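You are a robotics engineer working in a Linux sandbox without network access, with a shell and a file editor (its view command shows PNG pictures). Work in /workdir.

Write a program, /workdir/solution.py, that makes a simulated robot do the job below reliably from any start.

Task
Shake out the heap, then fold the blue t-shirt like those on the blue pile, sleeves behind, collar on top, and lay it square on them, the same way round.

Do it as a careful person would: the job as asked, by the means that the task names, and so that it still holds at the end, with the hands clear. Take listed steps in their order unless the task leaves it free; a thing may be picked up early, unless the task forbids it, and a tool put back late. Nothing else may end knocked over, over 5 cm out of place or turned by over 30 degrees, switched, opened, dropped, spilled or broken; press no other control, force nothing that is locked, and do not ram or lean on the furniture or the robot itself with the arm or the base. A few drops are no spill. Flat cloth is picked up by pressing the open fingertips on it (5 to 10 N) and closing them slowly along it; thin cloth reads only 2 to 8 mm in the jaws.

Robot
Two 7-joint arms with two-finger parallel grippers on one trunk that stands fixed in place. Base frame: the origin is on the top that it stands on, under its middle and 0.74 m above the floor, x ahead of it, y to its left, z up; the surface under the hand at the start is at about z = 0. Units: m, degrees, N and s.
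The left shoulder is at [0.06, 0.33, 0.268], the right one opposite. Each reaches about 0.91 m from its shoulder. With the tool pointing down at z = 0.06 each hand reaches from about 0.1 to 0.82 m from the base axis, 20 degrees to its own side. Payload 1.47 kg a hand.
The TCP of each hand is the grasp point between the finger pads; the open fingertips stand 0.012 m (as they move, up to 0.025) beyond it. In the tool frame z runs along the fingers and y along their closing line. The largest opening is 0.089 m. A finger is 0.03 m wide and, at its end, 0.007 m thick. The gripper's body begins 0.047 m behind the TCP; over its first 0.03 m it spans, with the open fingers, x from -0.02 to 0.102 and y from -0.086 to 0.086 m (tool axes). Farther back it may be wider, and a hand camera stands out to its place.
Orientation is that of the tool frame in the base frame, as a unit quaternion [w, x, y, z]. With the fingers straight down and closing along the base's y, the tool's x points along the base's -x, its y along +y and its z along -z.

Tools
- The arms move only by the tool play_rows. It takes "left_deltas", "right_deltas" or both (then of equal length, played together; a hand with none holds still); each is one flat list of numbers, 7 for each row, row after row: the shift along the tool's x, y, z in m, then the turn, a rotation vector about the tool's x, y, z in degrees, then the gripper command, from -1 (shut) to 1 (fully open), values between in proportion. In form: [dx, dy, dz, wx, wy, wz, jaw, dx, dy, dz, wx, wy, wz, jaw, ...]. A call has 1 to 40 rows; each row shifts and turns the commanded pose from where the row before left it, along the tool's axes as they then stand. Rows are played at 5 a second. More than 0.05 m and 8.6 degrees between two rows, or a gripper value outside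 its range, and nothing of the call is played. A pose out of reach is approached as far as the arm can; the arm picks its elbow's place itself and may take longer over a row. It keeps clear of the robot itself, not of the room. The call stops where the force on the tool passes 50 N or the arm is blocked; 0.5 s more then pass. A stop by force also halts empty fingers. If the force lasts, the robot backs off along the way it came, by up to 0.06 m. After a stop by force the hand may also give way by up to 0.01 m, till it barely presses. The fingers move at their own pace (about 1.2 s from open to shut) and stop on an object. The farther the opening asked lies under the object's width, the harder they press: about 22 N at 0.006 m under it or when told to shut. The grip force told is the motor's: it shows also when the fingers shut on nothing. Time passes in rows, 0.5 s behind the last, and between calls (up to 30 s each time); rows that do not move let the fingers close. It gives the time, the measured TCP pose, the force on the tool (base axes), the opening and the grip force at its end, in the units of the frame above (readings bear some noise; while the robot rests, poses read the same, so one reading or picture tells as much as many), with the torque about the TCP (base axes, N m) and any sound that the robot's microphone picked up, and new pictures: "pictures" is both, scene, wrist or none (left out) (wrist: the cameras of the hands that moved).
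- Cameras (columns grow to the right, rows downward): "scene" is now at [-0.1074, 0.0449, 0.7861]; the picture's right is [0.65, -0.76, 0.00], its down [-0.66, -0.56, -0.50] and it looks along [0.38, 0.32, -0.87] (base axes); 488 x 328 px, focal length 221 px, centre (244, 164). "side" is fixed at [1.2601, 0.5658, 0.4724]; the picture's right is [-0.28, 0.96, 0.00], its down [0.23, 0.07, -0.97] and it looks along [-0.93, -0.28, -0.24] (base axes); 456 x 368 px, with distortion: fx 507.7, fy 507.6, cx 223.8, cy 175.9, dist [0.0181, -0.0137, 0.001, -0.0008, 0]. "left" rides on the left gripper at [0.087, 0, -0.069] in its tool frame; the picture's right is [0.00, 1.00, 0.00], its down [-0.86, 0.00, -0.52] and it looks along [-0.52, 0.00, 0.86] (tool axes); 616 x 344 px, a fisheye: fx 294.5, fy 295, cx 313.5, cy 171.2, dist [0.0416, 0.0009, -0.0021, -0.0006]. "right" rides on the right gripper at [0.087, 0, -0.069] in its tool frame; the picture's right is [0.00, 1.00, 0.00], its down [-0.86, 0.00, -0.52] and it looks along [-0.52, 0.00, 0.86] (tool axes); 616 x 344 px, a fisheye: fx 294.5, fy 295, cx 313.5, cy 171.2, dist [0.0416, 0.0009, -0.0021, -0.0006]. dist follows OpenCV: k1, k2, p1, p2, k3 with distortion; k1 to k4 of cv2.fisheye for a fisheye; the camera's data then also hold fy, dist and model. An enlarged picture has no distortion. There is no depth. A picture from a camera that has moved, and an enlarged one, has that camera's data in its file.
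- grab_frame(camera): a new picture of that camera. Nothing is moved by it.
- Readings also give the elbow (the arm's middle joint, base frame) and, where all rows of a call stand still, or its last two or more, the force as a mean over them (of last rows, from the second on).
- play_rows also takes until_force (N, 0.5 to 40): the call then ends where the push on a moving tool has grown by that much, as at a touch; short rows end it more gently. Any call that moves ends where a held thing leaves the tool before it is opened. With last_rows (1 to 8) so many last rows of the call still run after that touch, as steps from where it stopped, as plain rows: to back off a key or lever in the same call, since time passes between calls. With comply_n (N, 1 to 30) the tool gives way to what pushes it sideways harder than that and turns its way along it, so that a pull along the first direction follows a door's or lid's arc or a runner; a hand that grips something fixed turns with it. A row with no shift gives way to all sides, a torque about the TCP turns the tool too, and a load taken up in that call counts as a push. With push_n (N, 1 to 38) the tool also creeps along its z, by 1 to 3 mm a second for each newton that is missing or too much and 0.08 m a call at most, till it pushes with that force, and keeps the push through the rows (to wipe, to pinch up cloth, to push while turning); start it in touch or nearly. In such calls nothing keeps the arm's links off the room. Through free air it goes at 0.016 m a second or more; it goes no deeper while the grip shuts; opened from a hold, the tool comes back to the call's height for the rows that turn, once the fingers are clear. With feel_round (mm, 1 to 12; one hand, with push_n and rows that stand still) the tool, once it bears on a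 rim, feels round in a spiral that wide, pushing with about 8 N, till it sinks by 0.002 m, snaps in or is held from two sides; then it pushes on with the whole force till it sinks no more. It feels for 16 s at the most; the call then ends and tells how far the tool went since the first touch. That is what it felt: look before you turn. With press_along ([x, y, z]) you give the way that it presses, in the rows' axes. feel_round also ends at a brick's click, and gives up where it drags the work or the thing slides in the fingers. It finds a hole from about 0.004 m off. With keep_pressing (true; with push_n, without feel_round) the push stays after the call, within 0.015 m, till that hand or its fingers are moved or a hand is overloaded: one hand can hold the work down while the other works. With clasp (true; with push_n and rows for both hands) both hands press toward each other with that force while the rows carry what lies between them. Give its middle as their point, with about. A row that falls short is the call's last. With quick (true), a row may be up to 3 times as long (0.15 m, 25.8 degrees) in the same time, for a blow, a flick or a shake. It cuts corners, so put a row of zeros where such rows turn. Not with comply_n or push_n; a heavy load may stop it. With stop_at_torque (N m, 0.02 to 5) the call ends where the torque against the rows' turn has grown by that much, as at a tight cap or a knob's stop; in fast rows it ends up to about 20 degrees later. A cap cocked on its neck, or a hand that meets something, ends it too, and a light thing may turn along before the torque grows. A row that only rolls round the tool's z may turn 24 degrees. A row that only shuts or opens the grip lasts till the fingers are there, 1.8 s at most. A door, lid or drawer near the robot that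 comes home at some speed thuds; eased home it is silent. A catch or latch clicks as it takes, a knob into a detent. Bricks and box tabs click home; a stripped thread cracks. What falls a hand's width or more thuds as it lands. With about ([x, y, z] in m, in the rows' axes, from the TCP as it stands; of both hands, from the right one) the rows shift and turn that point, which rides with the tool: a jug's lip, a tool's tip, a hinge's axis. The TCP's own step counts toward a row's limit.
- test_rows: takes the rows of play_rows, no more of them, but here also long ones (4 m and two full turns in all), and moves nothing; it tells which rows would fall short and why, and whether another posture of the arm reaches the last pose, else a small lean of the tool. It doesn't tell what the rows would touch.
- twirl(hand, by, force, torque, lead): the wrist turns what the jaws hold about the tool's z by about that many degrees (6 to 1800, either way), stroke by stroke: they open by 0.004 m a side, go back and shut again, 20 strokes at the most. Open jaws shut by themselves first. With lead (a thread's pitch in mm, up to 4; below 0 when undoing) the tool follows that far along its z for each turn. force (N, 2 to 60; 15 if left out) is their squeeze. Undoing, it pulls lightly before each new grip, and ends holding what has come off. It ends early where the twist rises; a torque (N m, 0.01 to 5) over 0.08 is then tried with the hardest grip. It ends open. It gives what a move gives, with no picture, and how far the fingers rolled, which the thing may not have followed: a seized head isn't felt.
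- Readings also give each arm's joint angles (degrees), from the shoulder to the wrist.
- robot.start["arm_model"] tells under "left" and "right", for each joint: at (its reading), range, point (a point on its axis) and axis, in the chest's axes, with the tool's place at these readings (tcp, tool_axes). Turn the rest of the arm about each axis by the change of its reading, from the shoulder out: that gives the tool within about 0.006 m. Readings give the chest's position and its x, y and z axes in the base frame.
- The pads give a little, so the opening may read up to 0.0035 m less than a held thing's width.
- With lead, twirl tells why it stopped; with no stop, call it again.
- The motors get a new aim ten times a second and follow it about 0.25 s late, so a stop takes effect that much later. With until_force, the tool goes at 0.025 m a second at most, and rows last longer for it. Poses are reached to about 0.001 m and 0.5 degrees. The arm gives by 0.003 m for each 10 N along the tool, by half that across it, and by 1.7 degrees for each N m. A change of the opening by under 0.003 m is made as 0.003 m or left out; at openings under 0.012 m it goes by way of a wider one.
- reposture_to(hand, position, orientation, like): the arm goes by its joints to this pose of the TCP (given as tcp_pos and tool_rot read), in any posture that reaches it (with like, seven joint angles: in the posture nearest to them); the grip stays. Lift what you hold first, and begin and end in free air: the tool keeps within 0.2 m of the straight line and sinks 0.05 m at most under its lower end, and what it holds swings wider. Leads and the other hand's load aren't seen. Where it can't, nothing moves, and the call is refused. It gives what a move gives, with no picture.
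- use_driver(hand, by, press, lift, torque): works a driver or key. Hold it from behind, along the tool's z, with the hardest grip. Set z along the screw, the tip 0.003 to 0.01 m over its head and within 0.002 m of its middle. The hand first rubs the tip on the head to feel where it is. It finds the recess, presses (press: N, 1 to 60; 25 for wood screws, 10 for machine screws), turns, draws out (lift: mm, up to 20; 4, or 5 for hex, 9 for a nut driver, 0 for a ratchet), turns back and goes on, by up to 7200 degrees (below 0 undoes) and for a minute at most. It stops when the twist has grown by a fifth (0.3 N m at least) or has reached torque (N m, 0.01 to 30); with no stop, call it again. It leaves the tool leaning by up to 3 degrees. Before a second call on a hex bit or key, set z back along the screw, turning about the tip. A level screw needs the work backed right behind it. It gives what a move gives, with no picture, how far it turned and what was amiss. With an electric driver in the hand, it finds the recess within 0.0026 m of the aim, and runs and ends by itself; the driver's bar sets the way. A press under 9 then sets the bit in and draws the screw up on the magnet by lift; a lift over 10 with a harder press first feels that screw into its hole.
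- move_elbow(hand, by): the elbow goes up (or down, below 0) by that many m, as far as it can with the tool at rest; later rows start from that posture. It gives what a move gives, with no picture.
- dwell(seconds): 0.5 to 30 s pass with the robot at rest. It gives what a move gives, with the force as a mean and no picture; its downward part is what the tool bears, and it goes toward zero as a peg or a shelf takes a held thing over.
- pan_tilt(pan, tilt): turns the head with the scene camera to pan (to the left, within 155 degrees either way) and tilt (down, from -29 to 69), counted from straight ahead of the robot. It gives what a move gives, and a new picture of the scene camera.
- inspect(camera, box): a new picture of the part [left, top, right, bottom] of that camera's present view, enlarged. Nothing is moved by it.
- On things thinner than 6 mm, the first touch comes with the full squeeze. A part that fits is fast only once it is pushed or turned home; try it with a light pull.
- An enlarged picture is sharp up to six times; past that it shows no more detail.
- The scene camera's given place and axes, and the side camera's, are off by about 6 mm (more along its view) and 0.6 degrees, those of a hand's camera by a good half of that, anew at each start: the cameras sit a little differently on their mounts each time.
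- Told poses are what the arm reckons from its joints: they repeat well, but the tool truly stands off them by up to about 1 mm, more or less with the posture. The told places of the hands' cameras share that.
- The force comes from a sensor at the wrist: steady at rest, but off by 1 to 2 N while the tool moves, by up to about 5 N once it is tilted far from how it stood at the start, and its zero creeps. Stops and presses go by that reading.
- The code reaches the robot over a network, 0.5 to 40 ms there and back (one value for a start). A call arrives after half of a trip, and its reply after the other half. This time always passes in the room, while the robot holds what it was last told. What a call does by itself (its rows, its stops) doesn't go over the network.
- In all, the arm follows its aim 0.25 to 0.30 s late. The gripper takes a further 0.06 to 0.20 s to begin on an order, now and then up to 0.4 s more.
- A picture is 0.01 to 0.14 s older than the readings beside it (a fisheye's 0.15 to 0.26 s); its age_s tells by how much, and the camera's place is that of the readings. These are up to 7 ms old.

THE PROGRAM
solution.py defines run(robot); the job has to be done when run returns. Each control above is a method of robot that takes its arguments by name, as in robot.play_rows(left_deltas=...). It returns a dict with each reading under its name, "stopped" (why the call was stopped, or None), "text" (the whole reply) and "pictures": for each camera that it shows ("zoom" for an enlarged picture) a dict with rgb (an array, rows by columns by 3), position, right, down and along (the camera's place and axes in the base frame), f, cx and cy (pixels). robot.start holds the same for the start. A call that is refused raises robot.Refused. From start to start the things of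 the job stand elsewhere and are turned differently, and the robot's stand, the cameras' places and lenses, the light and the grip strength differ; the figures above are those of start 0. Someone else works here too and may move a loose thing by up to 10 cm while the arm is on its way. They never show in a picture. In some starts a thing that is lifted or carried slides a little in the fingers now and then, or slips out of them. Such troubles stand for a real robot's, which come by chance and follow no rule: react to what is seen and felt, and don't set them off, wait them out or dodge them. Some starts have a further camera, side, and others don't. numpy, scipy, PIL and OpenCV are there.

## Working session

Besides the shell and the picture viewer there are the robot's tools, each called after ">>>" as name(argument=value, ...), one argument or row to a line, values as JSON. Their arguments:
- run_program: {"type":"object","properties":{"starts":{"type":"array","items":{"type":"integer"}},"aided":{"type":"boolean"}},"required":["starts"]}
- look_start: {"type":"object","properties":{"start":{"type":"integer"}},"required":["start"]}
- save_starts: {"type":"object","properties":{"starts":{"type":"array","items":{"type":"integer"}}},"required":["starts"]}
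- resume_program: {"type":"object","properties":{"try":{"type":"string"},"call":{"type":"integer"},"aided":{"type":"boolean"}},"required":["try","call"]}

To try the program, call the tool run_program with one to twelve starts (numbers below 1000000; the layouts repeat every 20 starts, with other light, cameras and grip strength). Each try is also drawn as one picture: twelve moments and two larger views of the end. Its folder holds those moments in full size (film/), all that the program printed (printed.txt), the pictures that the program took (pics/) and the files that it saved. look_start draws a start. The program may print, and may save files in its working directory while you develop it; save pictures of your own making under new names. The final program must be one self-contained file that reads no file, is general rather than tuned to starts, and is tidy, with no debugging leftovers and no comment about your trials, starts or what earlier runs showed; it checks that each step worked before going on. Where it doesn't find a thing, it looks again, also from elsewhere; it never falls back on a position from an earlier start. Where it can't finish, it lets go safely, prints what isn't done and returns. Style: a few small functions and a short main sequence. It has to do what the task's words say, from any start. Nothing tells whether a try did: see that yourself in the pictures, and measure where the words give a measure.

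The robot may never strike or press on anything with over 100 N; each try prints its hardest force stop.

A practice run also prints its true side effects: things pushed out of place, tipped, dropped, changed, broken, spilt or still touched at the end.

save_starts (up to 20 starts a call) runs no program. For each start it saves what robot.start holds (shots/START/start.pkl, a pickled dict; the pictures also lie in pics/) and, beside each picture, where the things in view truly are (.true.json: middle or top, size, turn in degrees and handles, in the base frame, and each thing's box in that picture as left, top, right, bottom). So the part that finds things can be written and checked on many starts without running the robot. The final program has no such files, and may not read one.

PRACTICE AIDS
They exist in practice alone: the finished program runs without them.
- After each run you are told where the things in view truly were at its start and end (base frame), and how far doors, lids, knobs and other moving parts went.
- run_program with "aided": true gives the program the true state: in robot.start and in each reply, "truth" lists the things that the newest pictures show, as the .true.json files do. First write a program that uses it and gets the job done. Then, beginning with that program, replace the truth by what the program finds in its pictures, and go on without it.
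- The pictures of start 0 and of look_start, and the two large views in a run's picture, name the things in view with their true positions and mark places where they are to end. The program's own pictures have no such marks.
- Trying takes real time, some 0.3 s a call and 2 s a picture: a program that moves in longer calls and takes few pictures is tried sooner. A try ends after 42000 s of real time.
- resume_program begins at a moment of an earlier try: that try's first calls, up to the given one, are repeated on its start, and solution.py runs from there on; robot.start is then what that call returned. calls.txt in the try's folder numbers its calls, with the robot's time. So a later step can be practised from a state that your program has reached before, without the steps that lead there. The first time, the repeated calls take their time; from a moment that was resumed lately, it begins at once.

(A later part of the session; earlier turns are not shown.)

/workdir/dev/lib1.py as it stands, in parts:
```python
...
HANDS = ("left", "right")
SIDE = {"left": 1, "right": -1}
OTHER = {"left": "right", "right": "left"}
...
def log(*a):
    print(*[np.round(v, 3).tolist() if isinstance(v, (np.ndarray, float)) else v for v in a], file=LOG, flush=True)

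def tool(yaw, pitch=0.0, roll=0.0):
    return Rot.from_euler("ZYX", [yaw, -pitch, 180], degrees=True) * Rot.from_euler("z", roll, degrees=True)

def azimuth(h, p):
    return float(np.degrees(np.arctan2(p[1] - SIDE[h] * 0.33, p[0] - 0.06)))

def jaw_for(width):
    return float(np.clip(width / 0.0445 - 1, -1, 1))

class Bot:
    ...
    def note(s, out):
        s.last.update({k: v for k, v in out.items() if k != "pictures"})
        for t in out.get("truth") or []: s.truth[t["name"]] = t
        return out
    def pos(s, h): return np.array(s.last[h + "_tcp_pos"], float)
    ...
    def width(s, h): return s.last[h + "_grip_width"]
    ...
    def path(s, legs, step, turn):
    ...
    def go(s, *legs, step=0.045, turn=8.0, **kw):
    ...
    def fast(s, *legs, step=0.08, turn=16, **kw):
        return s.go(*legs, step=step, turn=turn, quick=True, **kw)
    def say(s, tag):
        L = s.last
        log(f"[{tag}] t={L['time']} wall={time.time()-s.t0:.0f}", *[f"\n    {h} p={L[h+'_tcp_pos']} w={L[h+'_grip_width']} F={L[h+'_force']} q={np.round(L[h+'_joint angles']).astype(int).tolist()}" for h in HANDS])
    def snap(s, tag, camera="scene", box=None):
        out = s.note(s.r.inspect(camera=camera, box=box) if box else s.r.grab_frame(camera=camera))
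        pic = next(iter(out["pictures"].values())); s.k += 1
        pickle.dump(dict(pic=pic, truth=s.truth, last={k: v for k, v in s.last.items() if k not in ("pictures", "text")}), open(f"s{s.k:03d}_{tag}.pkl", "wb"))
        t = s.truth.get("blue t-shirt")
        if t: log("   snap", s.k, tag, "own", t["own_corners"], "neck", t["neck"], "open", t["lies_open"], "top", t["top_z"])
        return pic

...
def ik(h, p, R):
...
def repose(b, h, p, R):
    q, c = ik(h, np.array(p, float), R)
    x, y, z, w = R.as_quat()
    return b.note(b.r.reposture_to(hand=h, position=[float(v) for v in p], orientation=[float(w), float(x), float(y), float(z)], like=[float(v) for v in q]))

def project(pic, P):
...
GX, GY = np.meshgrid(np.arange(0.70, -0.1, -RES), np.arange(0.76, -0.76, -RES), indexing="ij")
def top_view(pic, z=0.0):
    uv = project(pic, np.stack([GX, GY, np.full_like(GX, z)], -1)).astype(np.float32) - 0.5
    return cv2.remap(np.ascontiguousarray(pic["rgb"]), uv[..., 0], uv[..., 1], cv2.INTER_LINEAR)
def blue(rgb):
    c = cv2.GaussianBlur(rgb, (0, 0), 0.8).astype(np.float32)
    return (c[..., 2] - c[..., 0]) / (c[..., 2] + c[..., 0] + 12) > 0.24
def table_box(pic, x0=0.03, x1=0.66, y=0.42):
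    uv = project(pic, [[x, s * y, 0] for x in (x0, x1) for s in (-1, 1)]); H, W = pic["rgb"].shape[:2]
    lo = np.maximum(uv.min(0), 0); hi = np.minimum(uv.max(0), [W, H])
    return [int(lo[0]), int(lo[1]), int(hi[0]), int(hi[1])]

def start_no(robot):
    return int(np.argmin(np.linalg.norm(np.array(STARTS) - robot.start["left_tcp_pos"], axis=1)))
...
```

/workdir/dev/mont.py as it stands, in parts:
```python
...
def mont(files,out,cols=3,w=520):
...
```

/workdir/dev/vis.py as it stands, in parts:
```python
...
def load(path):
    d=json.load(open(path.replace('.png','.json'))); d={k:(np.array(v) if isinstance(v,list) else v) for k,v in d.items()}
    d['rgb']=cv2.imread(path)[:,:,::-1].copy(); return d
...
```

View /workdir/v/m.png

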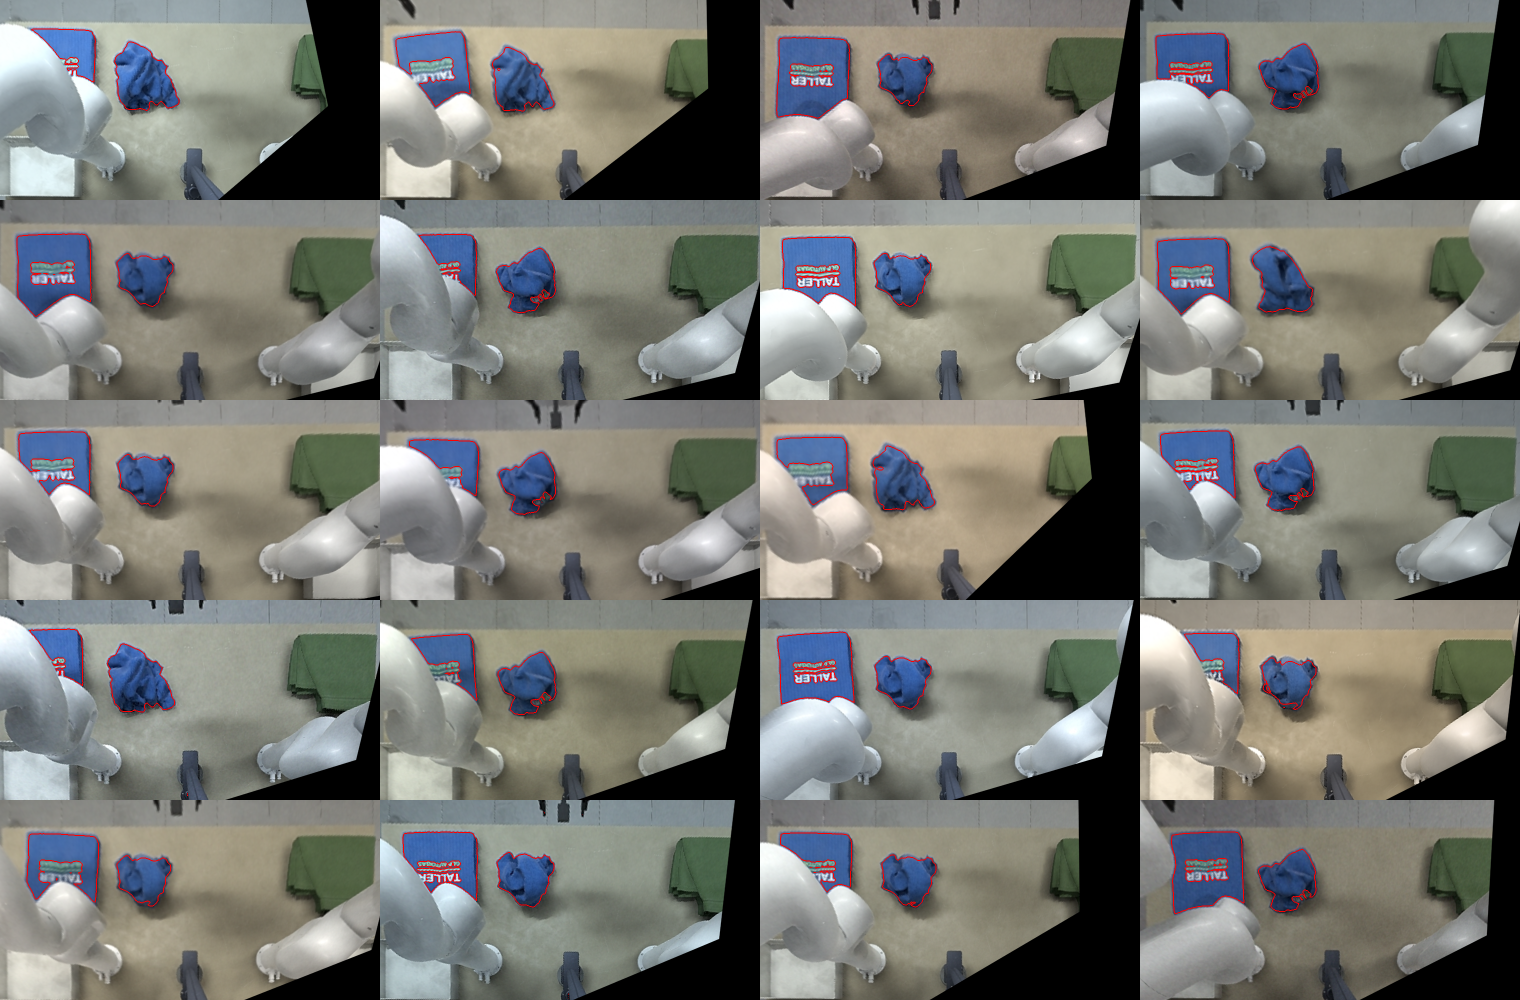

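```bash
cd /workdir; cat > dev/e4.py <<'EOF'
def shirt_mask(pic):
    m = blue(top_view(pic)) & (GX < 0.61) & (GY < 0.345) & (GY > -0.5)
    m = ndimage.binary_fill_holes(ndimage.binary_opening(m, iterations=1))
    lab, n = ndimage.label(m)
    return lab == 1 + np.argmax(ndimage.sum(m, lab, range(1, n + 1)))

def look(b, tag):
    return b.snap(tag, "scene", b.box)

def tip_of(mask, h, depth=0.02):
    P = np.c_[GX[mask], GY[mask]]; t = P[np.argmax(P[:, 1] * SIDE[h])]
    near = P[np.linalg.norm(P - t, axis=1) < 0.05]; d = near.mean(0) - t; d /= np.linalg.norm(d)
    return t + d * depth, d

def near_yaw(h, p, yaw, prefer=None):
    ref = azimuth(h, p) if prefer is None else prefer
    return ref + (yaw - ref + 90) % 180 - 90

def pinch(b, h, xy, yaw, v):
    R = tool(yaw); at = lambda z: [xy[0], xy[1], z]
    w = jaw_for(0.07)
    b.fast({h: (at(0.12), R, w)}, {h: (at(0.06),), "step": 0.04})
    b.snap("pre_" + h, h)
    if v == 0:
        b.go({h: (at(0.0245),), "step": 0.02}, {h: (), "n": 1}, {h: (None, None, -1)})
    elif v == 1:
        b.go({h: (at(0.034), None, jaw_for(0.055))}); b.go({h: (at(0.015),), "step": 0.005}, until_force=3); b.say("touch")
        b.go({h: (b.pos(h) - [0, 0, 0.001],)}, {h: (None, None, -1)})
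    else:
        b.go({h: (at(0.032),)}); b.go({h: (at(0.012),), "step": 0.005}, until_force=3); b.say("touch")
        b.go({h: (None, None, -1)}, push_n=7)
    if b.width(h) > 0.02: b.go({h: (None, None, -1)})
    b.say("pinched " + h)

def park(h, z=0.35):
    return ([0.40, 0.47 * SIDE[h], z], tool(-30 * SIDE[h]), 1)

def shake(b, hands, v):
    if v == 0: return
    d = np.array([0, 0, -0.14]) if v == 1 else np.array([0.12, 0, -0.04])
    legs = []
    for k in range(2):
        legs += [{h: (b.pos(h) + d,) for h in hands}, {h: () for h in hands}, {h: (b.pos(h),) for h in hands}, {h: () for h in hands}]
    b.go(*legs, step=0.149, quick=True)

def hang_and_lay(b, h, sv):
    s = SIDE[h]; o = OTHER[h]
    b.fast({h: (b.pos(h) + [0, 0, 0.10],), o: (None, None, 1)}, {h: ([0.36, 0.02 * s, 0.45], tool(-50 * s, 30)), o: park(o)}, {h: ([0.36, -0.02 * s, 0.98], tool(-50 * s, 110))})
    b.say("up"); b.snap("hang")
    shake(b, [h], sv); b.say("shaken"); b.snap("shaken")
    b.fast({h: ([0.38, -0.10 * s, 0.88], tool(-52 * s, 95))}, {h: ([0.42, 0.33 * s, 0.36], tool(-45 * s, 20))}, step=0.07)
    b.say("laid")

def own(b): return np.array(b.truth["blue t-shirt"]["own_corners"])
def held(b, h):
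    d = np.linalg.norm(own(b) - b.pos(h), axis=1); return int(np.argmin(d)), float(d.min())

def both(x, half, z, pitch, yaw=45):
    return {h: ([x, half * SIDE[h], z], tool(-yaw * SIDE[h], pitch)) for h in HANDS}

def stretch(b, x, z, start, stop, pitch=50):
    b.fast(both(x, start / 2, z, pitch)); b.say("raised"); b.snap("raised")
    b.go(both(x, stop / 2, z, pitch), step=0.005, until_force=3.5); b.say("taut"); b.snap("taut")
    return (b.pos("left") - b.pos("right"))[1]

def run(robot):
    b = Bot(robot); no = start_no(robot); pv, sv, goal = no % 3, (no // 3) % 3, no % 2
    log("start", no, "pinch", pv, "shake", sv, "goal", goal)
    for h in HANDS: repose(b, h, *park(h)[:2])
    b.box = table_box(b.note(robot.pan_tilt(pan=0, tilt=50))["pictures"]["scene"])
    h = "right"
    for k in range(5):
        xy, d = tip_of(shirt_mask(look(b, "tip")), h); log("tip", k, xy, d)
        pinch(b, h, xy, near_yaw(h, xy, np.degrees(np.arctan2(d[1], d[0])), azimuth(h, xy) - 20 * SIDE[h]), pv)
        look(b, "pinched"); ids = {g: held(b, g) for g in HANDS}; log("held", ids)
        if k >= 1 and all(v[1] < 0.08 for v in ids.values()) and (ids["left"][0] < 2) != (ids["right"][0] < 2) and min(b.width(g) for g in HANDS) > 0.0005 and k >= 2: break
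        hang_and_lay(b, h, sv); h = OTHER[h]
    else: return
    b.fast({h: (b.pos(h) + [0, 0, 0.15],)})
    span = stretch(b, 0.30, 0.66, 0.72, 1.0); log("span", span)
    b.fast(both(0.30, span / 2 - 0.02, 0.66, 50)); shake(b, HANDS, sv); b.snap("diag"); b.snap("diag", "side") if "side" in robot.start["pictures"] else None
    b.fast(both(0.26, span / 2 - 0.01, 0.56, 35), both(0.70, span / 2 - 0.01, 0.10, 0), step=0.06); b.say("diag laid"); look(b, "diaglaid"); b.snap("diaglaid")
    ids = {g: held(b, g) for g in HANDS}; log("held", ids)
    keep = [g for g in HANDS if (ids[g][0] >= 2) == (goal == 0)][0]; h = OTHER[keep]
    c = own(b)[ids[keep][0] ^ 1]; d = np.array(b.truth["blue t-shirt"]["centre"])[:2] - c[:2]; d /= np.linalg.norm(d)
    b.go({h: (b.pos(h) - [0.1, 0.08 * SIDE[h], 0.0],)}, {h: (None, None, 1)}, {h: ([0.5, 0.35 * SIDE[h], 0.25],), "step": 0.049}); look(b, "released")
    c = own(b)[ids[keep][0] ^ 1]; xy = c[:2] + 0.02 * d; log("third", xy, d)
    pinch(b, h, xy, near_yaw(h, xy, np.degrees(np.arctan2(d[1], d[0])), azimuth(h, xy)), pv)
    b.fast({h: (b.pos(h) + [0, 0, 0.2],), keep: ([0.6, 0.3 * SIDE[keep], 0.3],)})
    span = stretch(b, 0.32, 0.78, 0.62 if goal == 0 else 0.38, 0.9, 75); log("span2", span)
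    b.fast(both(0.32, span / 2 - 0.015, 0.78, 75)); shake(b, HANDS, max(sv, 1)); b.snap("two")
    b.fast(both(0.22, span / 2 - 0.015, 0.70, 50), both(0.72, span / 2 - 0.015, 0.12, 10, 20), step=0.06); b.say("laid2"); look(b, "laid2"); b.snap("laid2")
EOF
cat dev/lib1.py dev/e4.py > solution.py; cd /tmp; python3 - <<'EOF'
exec(open('/workdir/solution.py').read())
for p,y,pi in [([.36,-.02,.98],-50,110),([.38,-.1,.88],-52,95),([.42,.33,.36],-45,20),([.3,.45,.66],-45,50),([.26,.44,.56],-45,35),([.7,.44,.1],-45,0),([.32,.4,.78],-45,75),([.32,.2,.78],-45,75),([.22,.25,.7],-45,50),([.22,.38,.7],-45,50),([.72,.38,.12],-20,10)]:
    q,c=ik('left',np.array(p),tool(y,pi)); print(p,pi,q.round(),round(c,3))
EOF
```

```text
[0.36, -0.02, 0.98] 110 [50. -7. -0. 62.  2. 15. -2.] 0.0
[0.38, -0.1, 0.88] 95 [53. -6.  0. 70. -4. 21.  4.] 0.0
[0.42, 0.33, 0.36] 20 [ -6. -34.  -3. 130.  15.  72. -57.] 0.0
[0.3, 0.45, 0.66] 50 [-72. -18.  -3.  76.  61. 132. -80.] 0.001
[0.26, 0.44, 0.56] 35 [-58. -33.  -6.  97.  36. 122. -90.] 0.001
[0.7, 0.44, 0.1] 0 [-11.  43.   1.  77.  -1.  61. -54.] 0.0
[0.32, 0.4, 0.78] 75 [-71. -20.  -4.  78.  91. 124. -61.] 0.002
[0.32, 0.2, 0.78] 75 [ 43. -49. -10.  99.   8.  56. -14.] 0.0
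[0.22, 0.25, 0.7] 50 [ 56. -55.  -6.  91.  -9.  94.  -0.] 0.0
[0.22, 0.38, 0.7] 50 [ 37. -53. -21.  80.   4. 106. -25.] 0.001
[0.72, 0.38, 0.12] 10 [ -6.  37.   1.  86.   5.  48. -28.] 0.0
```

```bash
cd /workdir; sed -i 's/stretch(b, 0.30, 0.66/stretch(b, 0.38, 0.64/; s/both(0.30, span \/ 2 - 0.02, 0.66, 50)/both(0.38, span \/ 2 - 0.02, 0.64, 50)/; s/both(0.26, span/both(0.29, span/; s/stretch(b, 0.32, 0.78/stretch(b, 0.40, 0.78/; s/both(0.32, span/both(0.40, span/; s/both(0.22, span \/ 2 - 0.015, 0.70, 50)/both(0.28, span \/ 2 - 0.015, 0.68, 45)/' dev/e4.py; cat dev/lib1.py dev/e4.py > solution.py
```

```text
(no output)
```

>>> run_program(
  starts=[0,1,2,3,4,5,6,7,8,9,10,11],
  aided=true,
)

```text
start 0: the program ran to its end; ended at 87 s after 54 calls; force stops 0; side effects: staff tee is still touched; picture: runs/005_start0/film.png
truly, at the start (base frame, m): blue t-shirt middle [0.341, 0.198, 0.044], its own corners (two of the hem, then the upper outer ends) [[0.248, 0.19, 0.004], [0.352, 0.216, 0.002], [0.261, 0.073, 0.012], [0.273, 0.257, 0.001]], the middle of its top edge [0.451, 0.166, 0.005], 12% lying open; folded blue t-shirt middle [0.369, 0.521, 0.029], turned 89.0 degrees; folded blue t-shirt middle [0.364, 0.53, 0.009], turned 87.0 degrees
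truly, at the end (base frame, m): blue t-shirt middle [0.451, -0.402, 0.043], its own corners (two of the hem, then the upper outer ends) [[0.491, -0.315, 0.002], [0.282, -0.371, 0.065], [0.717, -0.438, 0.104], [0.339, -0.387, 0.023]], the middle of its top edge [0.509, -0.494, 0.055], 23% lying open; green shorts middle [0.396, -0.564, 0.04], its own corners (two of the hem, then the upper outer ends) [[0.338, -0.388, 0.02], [0.323, -0.398, 0.033], [0.243, -0.512, 0.033], [0.243, -0.501, 0.043]], the middle of its top edge [0.235, -0.691, 0.049], 32% lying open; folded blue t-shirt middle [0.369, 0.521, 0.029], turned 89.0 degrees; folded green shorts middle [0.391, -0.534, 0.008], turned 89.0 degrees; folded blue t-shirt middle [0.364, 0.53, 0.009], turned 87.0 degrees; folded green shorts middle [0.373, -0.549, 0.024], turned 91.0 degrees

start 1: the program crashed; ended at 67 s after 50 calls; force stops 0; side effects: staff tee is still touched; picture: runs/005_start1/film.png
truly, at the start (base frame, m): blue t-shirt middle [0.342, 0.198, 0.044], its own corners (two of the hem, then the upper outer ends) [[0.248, 0.19, 0.004], [0.352, 0.216, 0.002], [0.261, 0.073, 0.012], [0.273, 0.257, 0.001]], the middle of its top edge [0.451, 0.166, 0.005], 12% lying open; folded blue t-shirt middle [0.371, 0.526, 0.029], turned 97.0 degrees; folded blue t-shirt middle [0.366, 0.526, 0.009], turned 95.0 degrees
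truly, at the end (base frame, m): blue t-shirt middle [0.718, 0.369, -0.32], its own corners (two of the hem, then the upper outer ends) [[0.685, 0.392, 0.081], [0.702, 0.414, -0.337], [0.74, 0.371, -0.666], [0.749, 0.42, -0.4]], the middle of its top edge [0.697, 0.349, -0.557], 6% lying open; folded blue t-shirt middle [0.371, 0.526, 0.029], turned 97.0 degrees; folded blue t-shirt middle [0.366, 0.526, 0.009], turned 95.0 degrees
Traceback (most recent call last):
  File "solution.py", line 226, in run
    pinch(b, h, xy, near_yaw(h, xy, np.degrees(np.arctan2(d[1], d[0])), azimuth(h, xy)), pv)
    ~~~~~^^^^^^^^^^^^^^^^^^^^^^^^^^^^^^^^^^^^^^^^^^^^^^^^^^^^^^^^^^^^^^^^^^^^^^^^^^^^^^^^^^^
  File "solution.py", line 165, in pinch
    b.go({h: (at(0.034), None, jaw_for(0.055))}); b.go({h: (at(0.015),), "step": 0.005}, until_force=3); b.say("touch")
                                                  ~~~~^^^^^^^^^^^^^^^^^^^^^^^^^^^^^^^^^^^^^^^^^^^^^^^^^
  File "solution.py", line 68, in go
    out = s.note(s.r.play_rows(**{h + "_deltas": s.rows(h, t[i:i + 40]) for h, t in tracks.items()}, **kw))
                 ~~~~~~~~~~~~~^^^^^^^^^^^^^^^^^^^^^^^^^^^^^^^^^^^^^^^^^^^^^^^^^^^^^^^^^^^^^^^^^^^^^^^^^^^^
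Refused: row 1 steps farther than a row can; nothing moved

start 2: the program crashed; ended at 65 s after 50 calls; force stops 0; side effects: staff tee is still touched; picture: runs/005_start2/film.png
truly, at the start (base frame, m): blue t-shirt middle [0.358, 0.177, 0.054], its own corners (two of the hem, then the upper outer ends) [[0.44, 0.138, 0.002], [0.415, 0.156, 0.002], [0.446, 0.225, 0.026], [0.435, 0.218, 0.001]], the middle of its top edge [0.328, 0.187, 0.087], 10% lying open; folded blue t-shirt middle [0.353, 0.535, 0.029], turned 89.0 degrees; folded blue t-shirt middle [0.348, 0.545, 0.009], turned 86.0 degrees
truly, at the end (base frame, m): blue t-shirt middle [0.725, 0.311, -0.212], its own corners (two of the hem, then the upper outer ends) [[0.727, 0.319, -0.616], [0.774, 0.367, -0.458], [0.698, 0.342, 0.073], [0.762, 0.392, -0.335]], the middle of its top edge [0.725, 0.33, 0.039], 6% lying open; folded blue t-shirt middle [0.353, 0.535, 0.029], turned 89.0 degrees; folded blue t-shirt middle [0.348, 0.545, 0.009], turned 86.0 degrees
Traceback (most recent call last):
  File "solution.py", line 226, in run
    pinch(b, h, xy, near_yaw(h, xy, np.degrees(np.arctan2(d[1], d[0])), azimuth(h, xy)), pv)
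    ~~~~~^^^^^^^^^^^^^^^^^^^^^^^^^^^^^^^^^^^^^^^^^^^^^^^^^^^^^^^^^^^^^^^^^^^^^^^^^^^^^^^^^^^
  File "solution.py", line 168, in pinch
    b.go({h: (at(0.032),)}); b.go({h: (at(0.012),), "step": 0.005}, until_force=3); b.say("touch")
                             ~~~~^^^^^^^^^^^^^^^^^^^^^^^^^^^^^^^^^^^^^^^^^^^^^^^^^
  File "solution.py", line 68, in go
    out = s.note(s.r.play_rows(**{h + "_deltas": s.rows(h, t[i:i + 40]) for h, t in tracks.items()}, **kw))
                 ~~~~~~~~~~~~~^^^^^^^^^^^^^^^^^^^^^^^^^^^^^^^^^^^^^^^^^^^^^^^^^^^^^^^^^^^^^^^^^^^^^^^^^^^^
Refused: row 1 steps farther than a row can; nothing moved

start 3: the program ran to its end; ended at 93 s after 55 calls; force stops 1, the hardest at 88 N; side effects: none; picture: runs/005_start3/film.png
truly, at the start (base frame, m): blue t-shirt middle [0.358, 0.152, 0.044], its own corners (two of the hem, then the upper outer ends) [[0.452, 0.16, 0.003], [0.348, 0.134, 0.002], [0.439, 0.278, 0.012], [0.427, 0.093, 0.001]], the middle of its top edge [0.249, 0.184, 0.005], 12% lying open; folded blue t-shirt middle [0.351, 0.543, 0.029], turned 92.0 degrees; folded blue t-shirt middle [0.345, 0.549, 0.009], turned 90.0 degrees
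truly, at the end (base frame, m): blue t-shirt middle [0.447, 0.289, 0.03], its own corners (two of the hem, then the upper outer ends) [[0.447, 0.347, 0.002], [0.393, 0.353, 0.001], [0.354, 0.309, 0.001], [0.46, 0.218, 0.003]], the middle of its top edge [0.434, 0.329, 0.012], 15% lying open; green shorts middle [0.395, -0.564, 0.04], its own corners (two of the hem, then the upper outer ends) [[0.338, -0.381, 0.031], [0.323, -0.398, 0.042], [0.242, -0.512, 0.034], [0.243, -0.501, 0.043]], the middle of its top edge [0.234, -0.692, 0.049], 33% lying open; folded blue t-shirt middle [0.351, 0.543, 0.029], turned 92.0 degrees; folded green shorts middle [0.373, -0.549, 0.024], turned 91.0 degrees; folded blue t-shirt middle [0.345, 0.549, 0.009], turned 90.0 degrees; folded green shorts middle [0.391, -0.535, 0.008], turned 89.0 degrees

start 4: the program crashed; ended at 77 s after 53 calls; force stops 0; side effects: staff tee is still touched; picture: runs/005_start4/film.png
truly, at the start (base frame, m): blue t-shirt middle [0.358, 0.177, 0.054], its own corners (two of the hem, then the upper outer ends) [[0.44, 0.138, 0.002], [0.415, 0.156, 0.002], [0.446, 0.225, 0.026], [0.435, 0.218, 0.001]], the middle of its top edge [0.328, 0.187, 0.087], 10% lying open; folded blue t-shirt middle [0.36, 0.517, 0.029], turned 92.0 degrees; folded blue t-shirt middle [0.354, 0.523, 0.009], turned 90.0 degrees
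truly, at the end (base frame, m): blue t-shirt middle [0.722, 0.351, -0.227], its own corners (two of the hem, then the upper outer ends) [[0.702, 0.288, -0.641], [0.771, 0.408, -0.45], [0.683, 0.375, 0.053], [0.763, 0.421, -0.373]], the middle of its top edge [0.7, 0.403, 0.002], 6% lying open; folded blue t-shirt middle [0.36, 0.517, 0.029], turned 92.0 degrees; folded blue t-shirt middle [0.354, 0.523, 0.009], turned 90.0 degrees
Traceback (most recent call last):
  File "solution.py", line 226, in run
    pinch(b, h, xy, near_yaw(h, xy, np.degrees(np.arctan2(d[1], d[0])), azimuth(h, xy)), pv)
    ~~~~~^^^^^^^^^^^^^^^^^^^^^^^^^^^^^^^^^^^^^^^^^^^^^^^^^^^^^^^^^^^^^^^^^^^^^^^^^^^^^^^^^^^
  File "solution.py", line 165, in pinch
    b.go({h: (at(0.034), None, jaw_for(0.055))}); b.go({h: (at(0.015),), "step": 0.005}, until_force=3); b.say("touch")
                                                  ~~~~^^^^^^^^^^^^^^^^^^^^^^^^^^^^^^^^^^^^^^^^^^^^^^^^^
  File "solution.py", line 68, in go
    out = s.note(s.r.play_rows(**{h + "_deltas": s.rows(h, t[i:i + 40]) for h, t in tracks.items()}, **kw))
                 ~~~~~~~~~~~~~^^^^^^^^^^^^^^^^^^^^^^^^^^^^^^^^^^^^^^^^^^^^^^^^^^^^^^^^^^^^^^^^^^^^^^^^^^^^
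Refused: row 1 steps farther than a row can; nothing moved

start 5: the program ran to its end; ended at 101 s after 64 calls; force stops 2, the hardest at 80 N; side effects: none; picture: runs/005_start5/film.png
truly, at the start (base frame, m): blue t-shirt middle [0.358, 0.153, 0.044], its own corners (two of the hem, then the upper outer ends) [[0.452, 0.16, 0.003], [0.348, 0.134, 0.002], [0.439, 0.278, 0.012], [0.427, 0.093, 0.001]], the middle of its top edge [0.249, 0.184, 0.005], 12% lying open; folded blue t-shirt middle [0.371, 0.505, 0.029], turned 90.0 degrees; folded blue t-shirt middle [0.365, 0.514, 0.009], turned 88.0 degrees
truly, at the end (base frame, m): blue t-shirt middle [0.394, 0.347, 0.052], its own corners (two of the hem, then the upper outer ends) [[0.433, 0.375, 0.041], [0.456, 0.425, 0.041], [0.421, 0.383, 0.04], [0.543, 0.345, 0.005]], the middle of its top edge [0.382, 0.302, 0.002], 15% lying open; folded blue t-shirt middle [0.371, 0.505, 0.029], turned 90.0 degrees; green shorts middle [0.403, -0.556, 0.04], its own corners (two of the hem, then the upper outer ends) [[0.335, -0.382, 0.029], [0.32, -0.398, 0.042], [0.249, -0.504, 0.034], [0.27, -0.473, 0.04]], the middle of its top edge [0.245, -0.659, 0.057], 32% lying open; folded blue t-shirt middle [0.365, 0.514, 0.009], turned 88.0 degrees; folded green shorts middle [0.372, -0.55, 0.024], turned 92.0 degrees; folded green shorts middle [0.39, -0.535, 0.008], turned 89.0 degrees

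start 6: the program ran to its end; ended at 120 s after 77 calls; force stops 0; side effects: staff tee is still touched; picture: runs/005_start6/film.png
truly, at the start (base frame, m): blue t-shirt middle [0.358, 0.177, 0.054], its own corners (two of the hem, then the upper outer ends) [[0.44, 0.138, 0.002], [0.415, 0.156, 0.002], [0.446, 0.225, 0.026], [0.435, 0.218, 0.001]], the middle of its top edge [0.328, 0.187, 0.087], 10% lying open; folded blue t-shirt middle [0.354, 0.493, 0.029], turned 91.0 degrees; folded blue t-shirt middle [0.348, 0.5, 0.009], turned 89.0 degrees
truly, at the end (base frame, m): blue t-shirt middle [0.459, 0.407, 0.061], its own corners (two of the hem, then the upper outer ends) [[0.463, 0.383, 0.04], [0.312, 0.333, 0.036], [0.72, 0.431, 0.091], [0.448, 0.457, 0.04]], the middle of its top edge [0.444, 0.375, 0.092], 18% lying open; green shorts middle [0.395, -0.564, 0.04], its own corners (two of the hem, then the upper outer ends) [[0.338, -0.381, 0.03], [0.322, -0.399, 0.04], [0.243, -0.512, 0.034], [0.243, -0.501, 0.043]], the middle of its top edge [0.235, -0.692, 0.049], 33% lying open; folded green shorts middle [0.391, -0.534, 0.008], turned 89.0 degrees; folded green shorts middle [0.373, -0.549, 0.024], turned 91.0 degrees; folded blue t-shirt middle [0.354, 0.493, 0.029], turned 91.0 degrees; folded blue t-shirt middle [0.348, 0.5, 0.009], turned 89.0 degrees

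start 7: the program ran to its end; ended at 111 s after 65 calls; force stops 0; side effects: staff tee on the floor; picture: runs/005_start7/film.png
truly, at the start (base frame, m): blue t-shirt middle [0.342, 0.173, 0.054], its own corners (two of the hem, then the upper outer ends) [[0.26, 0.212, 0.002], [0.285, 0.195, 0.002], [0.254, 0.125, 0.026], [0.265, 0.132, 0.001]], the middle of its top edge [0.372, 0.164, 0.087], 10% lying open; folded blue t-shirt middle [0.361, 0.526, 0.029], turned 92.0 degrees; folded blue t-shirt middle [0.354, 0.533, 0.009], turned 89.0 degrees
truly, at the end (base frame, m): blue t-shirt middle [0.665, -0.428, -0.709], its own corners (two of the hem, then the upper outer ends) [[0.782, -0.33, -0.729], [0.739, -0.558, -0.737], [0.649, -0.609, -0.739], [0.694, -0.318, -0.739]], the middle of its top edge [0.618, -0.447, -0.738], 18% lying open; green shorts middle [0.395, -0.564, 0.04], its own corners (two of the hem, then the upper outer ends) [[0.338, -0.381, 0.03], [0.323, -0.399, 0.042], [0.242, -0.512, 0.033], [0.243, -0.501, 0.043]], the middle of its top edge [0.234, -0.692, 0.049], 33% lying open; folded green shorts middle [0.391, -0.535, 0.008], turned 89.0 degrees; folded green shorts middle [0.373, -0.549, 0.024], turned 91.0 degrees; folded blue t-shirt middle [0.361, 0.526, 0.029], turned 92.0 degrees; folded blue t-shirt middle [0.354, 0.533, 0.009], turned 89.0 degrees

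start 8: the program crashed; ended at 89 s after 65 calls; force stops 0; side effects: staff tee is still touched; picture: runs/005_start8/film.png
truly, at the start (base frame, m): blue t-shirt middle [0.358, 0.177, 0.054], its own corners (two of the hem, then the upper outer ends) [[0.44, 0.138, 0.002], [0.415, 0.156, 0.002], [0.446, 0.225, 0.026], [0.435, 0.218, 0.001]], the middle of its top edge [0.328, 0.187, 0.087], 10% lying open; folded blue t-shirt middle [0.382, 0.528, 0.029], turned 91.0 degrees; folded blue t-shirt middle [0.376, 0.535, 0.009], turned 88.0 degrees
truly, at the end (base frame, m): blue t-shirt middle [0.723, 0.364, -0.306], its own corners (two of the hem, then the upper outer ends) [[0.696, 0.365, -0.679], [0.672, 0.301, -0.432], [0.689, 0.408, 0.083], [0.766, 0.415, -0.586]], the middle of its top edge [0.634, 0.366, -0.237], 7% lying open; folded blue t-shirt middle [0.382, 0.528, 0.029], turned 91.0 degrees; folded blue t-shirt middle [0.376, 0.535, 0.009], turned 88.0 degrees
Traceback (most recent call last):
  File "solution.py", line 226, in run
    pinch(b, h, xy, near_yaw(h, xy, np.degrees(np.arctan2(d[1], d[0])), azimuth(h, xy)), pv)
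    ~~~~~^^^^^^^^^^^^^^^^^^^^^^^^^^^^^^^^^^^^^^^^^^^^^^^^^^^^^^^^^^^^^^^^^^^^^^^^^^^^^^^^^^^
  File "solution.py", line 168, in pinch
    b.go({h: (at(0.032),)}); b.go({h: (at(0.012),), "step": 0.005}, until_force=3); b.say("touch")
                             ~~~~^^^^^^^^^^^^^^^^^^^^^^^^^^^^^^^^^^^^^^^^^^^^^^^^^
  File "solution.py", line 68, in go
    out = s.note(s.r.play_rows(**{h + "_deltas": s.rows(h, t[i:i + 40]) for h, t in tracks.items()}, **kw))
                 ~~~~~~~~~~~~~^^^^^^^^^^^^^^^^^^^^^^^^^^^^^^^^^^^^^^^^^^^^^^^^^^^^^^^^^^^^^^^^^^^^^^^^^^^^
Refused: row 1 steps farther than a row can; nothing moved

start 9: the program ran to its end; ended at 76 s after 50 calls; force stops 0; side effects: work shorts was pushed out of place; staff tee is still touched; picture: runs/005_start9/film.png
truly, at the start (base frame, m): blue t-shirt middle [0.358, 0.153, 0.044], its own corners (two of the hem, then the upper outer ends) [[0.452, 0.16, 0.003], [0.348, 0.134, 0.002], [0.439, 0.278, 0.012], [0.427, 0.093, 0.001]], the middle of its top edge [0.249, 0.184, 0.005], 12% lying open; folded blue t-shirt middle [0.365, 0.506, 0.029], turned 88.0 degrees; folded blue t-shirt middle [0.36, 0.517, 0.009], turned 86.0 degrees
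truly, at the end (base frame, m): blue t-shirt middle [0.447, -0.223, 0.111], its own corners (two of the hem, then the upper outer ends) [[0.482, -0.26, 0.002], [0.331, 0.015, 0.005], [0.437, -0.211, 0.006], [0.412, -0.328, 0.253]], the middle of its top edge [0.451, -0.337, 0.23], 19% lying open; folded blue t-shirt middle [0.365, 0.506, 0.029], turned 88.0 degrees; folded blue t-shirt middle [0.36, 0.517, 0.009], turned 86.0 degrees; green shorts middle [0.429, -0.481, 0.042], its own corners (two of the hem, then the upper outer ends) [[0.345, -0.378, 0.017], [0.331, -0.385, 0.038], [0.27, -0.515, 0.034], [0.282, -0.461, 0.038]], the middle of its top edge [0.345, -0.635, 0.063], 26% lying open; folded green shorts middle [0.373, -0.549, 0.024], turned 91.0 degrees; folded green shorts middle [0.391, -0.534, 0.008], turned 89.0 degrees

start 10: the program crashed; ended at 73 s after 50 calls; force stops 0; side effects: staff tee is still touched; picture: runs/005_start10/film.png
truly, at the start (base frame, m): blue t-shirt middle [0.342, 0.198, 0.044], its own corners (two of the hem, then the upper outer ends) [[0.248, 0.19, 0.004], [0.352, 0.216, 0.002], [0.261, 0.073, 0.012], [0.273, 0.257, 0.001]], the middle of its top edge [0.451, 0.166, 0.005], 12% lying open; folded blue t-shirt middle [0.353, 0.53, 0.029], turned 92.0 degrees; folded blue t-shirt middle [0.346, 0.537, 0.009], turned 89.0 degrees
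truly, at the end (base frame, m): blue t-shirt middle [0.713, -0.368, -0.303], its own corners (two of the hem, then the upper outer ends) [[0.692, -0.345, -0.69], [0.627, -0.399, -0.447], [0.689, -0.407, 0.094], [0.718, -0.409, -0.561]], the middle of its top edge [0.795, -0.431, -0.196], 6% lying open; green shorts middle [0.395, -0.564, 0.04], its own corners (two of the hem, then the upper outer ends) [[0.338, -0.381, 0.031], [0.323, -0.398, 0.042], [0.242, -0.512, 0.034], [0.243, -0.501, 0.043]], the middle of its top edge [0.234, -0.692, 0.049], 33% lying open; folded green shorts middle [0.391, -0.535, 0.008], turned 89.0 degrees; folded green shorts middle [0.373, -0.549, 0.024], turned 91.0 degrees
Traceback (most recent call last):
  File "solution.py", line 226, in run
    pinch(b, h, xy, near_yaw(h, xy, np.degrees(np.arctan2(d[1], d[0])), azimuth(h, xy)), pv)
    ~~~~~^^^^^^^^^^^^^^^^^^^^^^^^^^^^^^^^^^^^^^^^^^^^^^^^^^^^^^^^^^^^^^^^^^^^^^^^^^^^^^^^^^^
  File "solution.py", line 165, in pinch
    b.go({h: (at(0.034), None, jaw_for(0.055))}); b.go({h: (at(0.015),), "step": 0.005}, until_force=3); b.say("touch")
                                                  ~~~~^^^^^^^^^^^^^^^^^^^^^^^^^^^^^^^^^^^^^^^^^^^^^^^^^
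  File "solution.py", line 68, in go
    out = s.note(s.r.play_rows(**{h + "_deltas": s.rows(h, t[i:i + 40]) for h, t in tracks.items()}, **kw))
                 ~~~~~~~~~~~~~^^^^^^^^^^^^^^^^^^^^^^^^^^^^^^^^^^^^^^^^^^^^^^^^^^^^^^^^^^^^^^^^^^^^^^^^^^^^
Refused: row 1 steps farther than a row can; nothing moved

start 11: the program ran to its end; ended at 87 s after 58 calls; force stops 0; side effects: work shorts was pushed out of place; staff tee is still touched; picture: runs/005_start11/film.png
truly, at the start (base frame, m): blue t-shirt middle [0.358, 0.152, 0.044], its own corners (two of the hem, then the upper outer ends) [[0.452, 0.16, 0.003], [0.348, 0.134, 0.002], [0.439, 0.278, 0.012], [0.427, 0.093, 0.001]], the middle of its top edge [0.249, 0.184, 0.005], 12% lying open; folded blue t-shirt middle [0.367, 0.502, 0.029], turned 94.0 degrees; folded blue t-shirt middle [0.362, 0.507, 0.009], turned 91.0 degrees
truly, at the end (base frame, m): blue t-shirt middle [0.41, -0.158, 0.06], its own corners (two of the hem, then the upper outer ends) [[0.439, -0.055, 0.039], [0.384, 0.145, 0.002], [0.489, 0.018, 0.001], [0.439, -0.314, 0.342]], the middle of its top edge [0.444, -0.246, 0.041], 26% lying open; folded blue t-shirt middle [0.367, 0.502, 0.029], turned 94.0 degrees; green shorts middle [0.497, -0.34, 0.033], its own corners (two of the hem, then the upper outer ends) [[0.432, -0.35, 0.035], [0.418, -0.327, 0.047], [0.367, -0.363, 0.045], [0.383, -0.423, 0.051]], the middle of its top edge [0.453, -0.269, 0.002], 16% lying open; folded blue t-shirt middle [0.362, 0.507, 0.009], turned 91.0 degrees; folded green shorts middle [0.373, -0.549, 0.024], turned 91.0 degrees; folded green shorts middle [0.391, -0.535, 0.008], turned 89.0 degrees
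```

```bash
cd /workdir; grep -v -E '^    (left|right) p|snap' runs/005_start1/log.txt | cut -c1-200 | head -70; cat > dev/sheet.py <<'EOF'
import sys,glob,pickle,cv2,os,re,numpy as np
sys.path.insert(0,'/workdir/dev'); from mont import mont; from vis import project
def draw(f,marks=True):
    d=pickle.load(open(f,'rb')); pic=d['pic']; im=pic['rgb'][:,:,::-1].copy()
    t=d['truth'].get('blue t-shirt')
    if t and marks:
        for P,c in zip(t['own_corners']+[t['neck']],[(0,0,255),(0,128,255),(0,255,0),(255,255,0),(255,0,255)]):
            u=project(pic,np.array(P)); 
            if np.all(np.abs(u)<5000): cv2.circle(im,(int(u[0]),int(u[1])),4,c,1)
    cv2.putText(im,re.search(r'start(\d+)',f).group(1)+' '+os.path.basename(f)[1:-4],(3,16),0,0.6,(0,255,255),2)
    return im
if __name__=='__main__':
    cols,w=int(sys.argv[1]),int(sys.argv[2]); mont([draw(f) for f in sys.argv[3:]],'/workdir/v/m.png',cols,w)
EOF
python3 dev/sheet.py 5 390 runs/005_start1/s*.pkl
```

```text
start 1 pinch 1 shake 0 goal 1
tip 0 [0.301, 0.08] [0.153, 0.988]
   stopped: stopped in row 4 (right hand): the force on the tool changed by as much as was asked; the 
[touch] t=14.4 wall=102 
   slow: rows 2 took 2.3
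[pinched right] t=16.7 wall=194 
held {'left': (3, 0.42807722434159), 'right': (2, 0.033321764659153354)}
[up] t=20.1 wall=328 
[shaken] t=20.1 wall=329 
[laid] t=24.0 wall=467 
tip 1 [0.416, -0.056] [0.117, -0.993]
   stopped: stopped in row 4 (left hand): the force on the tool changed by as much as was asked; the c
[touch] t=29.3 wall=642 
   slow: rows 2 took 3.2
[pinched left] t=32.5 wall=736 
held {'left': (0, 0.024979391505799333), 'right': (2, 0.03582471214120218)}
[up] t=36.7 wall=845 
[shaken] t=36.7 wall=846 
[laid] t=39.8 wall=916 
tip 2 [0.506, -0.04] [-0.198, 0.98]
   stopped: stopped in row 4 (right hand): the force on the tool changed by as much as was asked; the 
[touch] t=44.9 wall=1034 
   slow: rows 2 took 2.2
[pinched right] t=47.1 wall=1090 
held {'left': (0, 0.025846276327548618), 'right': (2, 0.02614670151281037)}
[raised] t=50.4 wall=1178 
   stopped: stopped in row 8 (right hand): the force on the tool changed by as much as was asked; the 
[taut] t=52.5 wall=1230 
span 0.772
[diag laid] t=56.8 wall=1345 
held {'left': (0, 0.027067877641218898), 'right': (2, 0.02607642613549632)}
   slow: rows 8 took 4.2
third [0.678, 0.347] [0.442, -0.897]
   short right 0.268 [0.678, 0.347, 0.06] head pan, tilt: [-0.1, 50.1]
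   short right 0.277 [0.678, 0.347, 0.034] head pan, tilt: [-0.1, 50.1]
```

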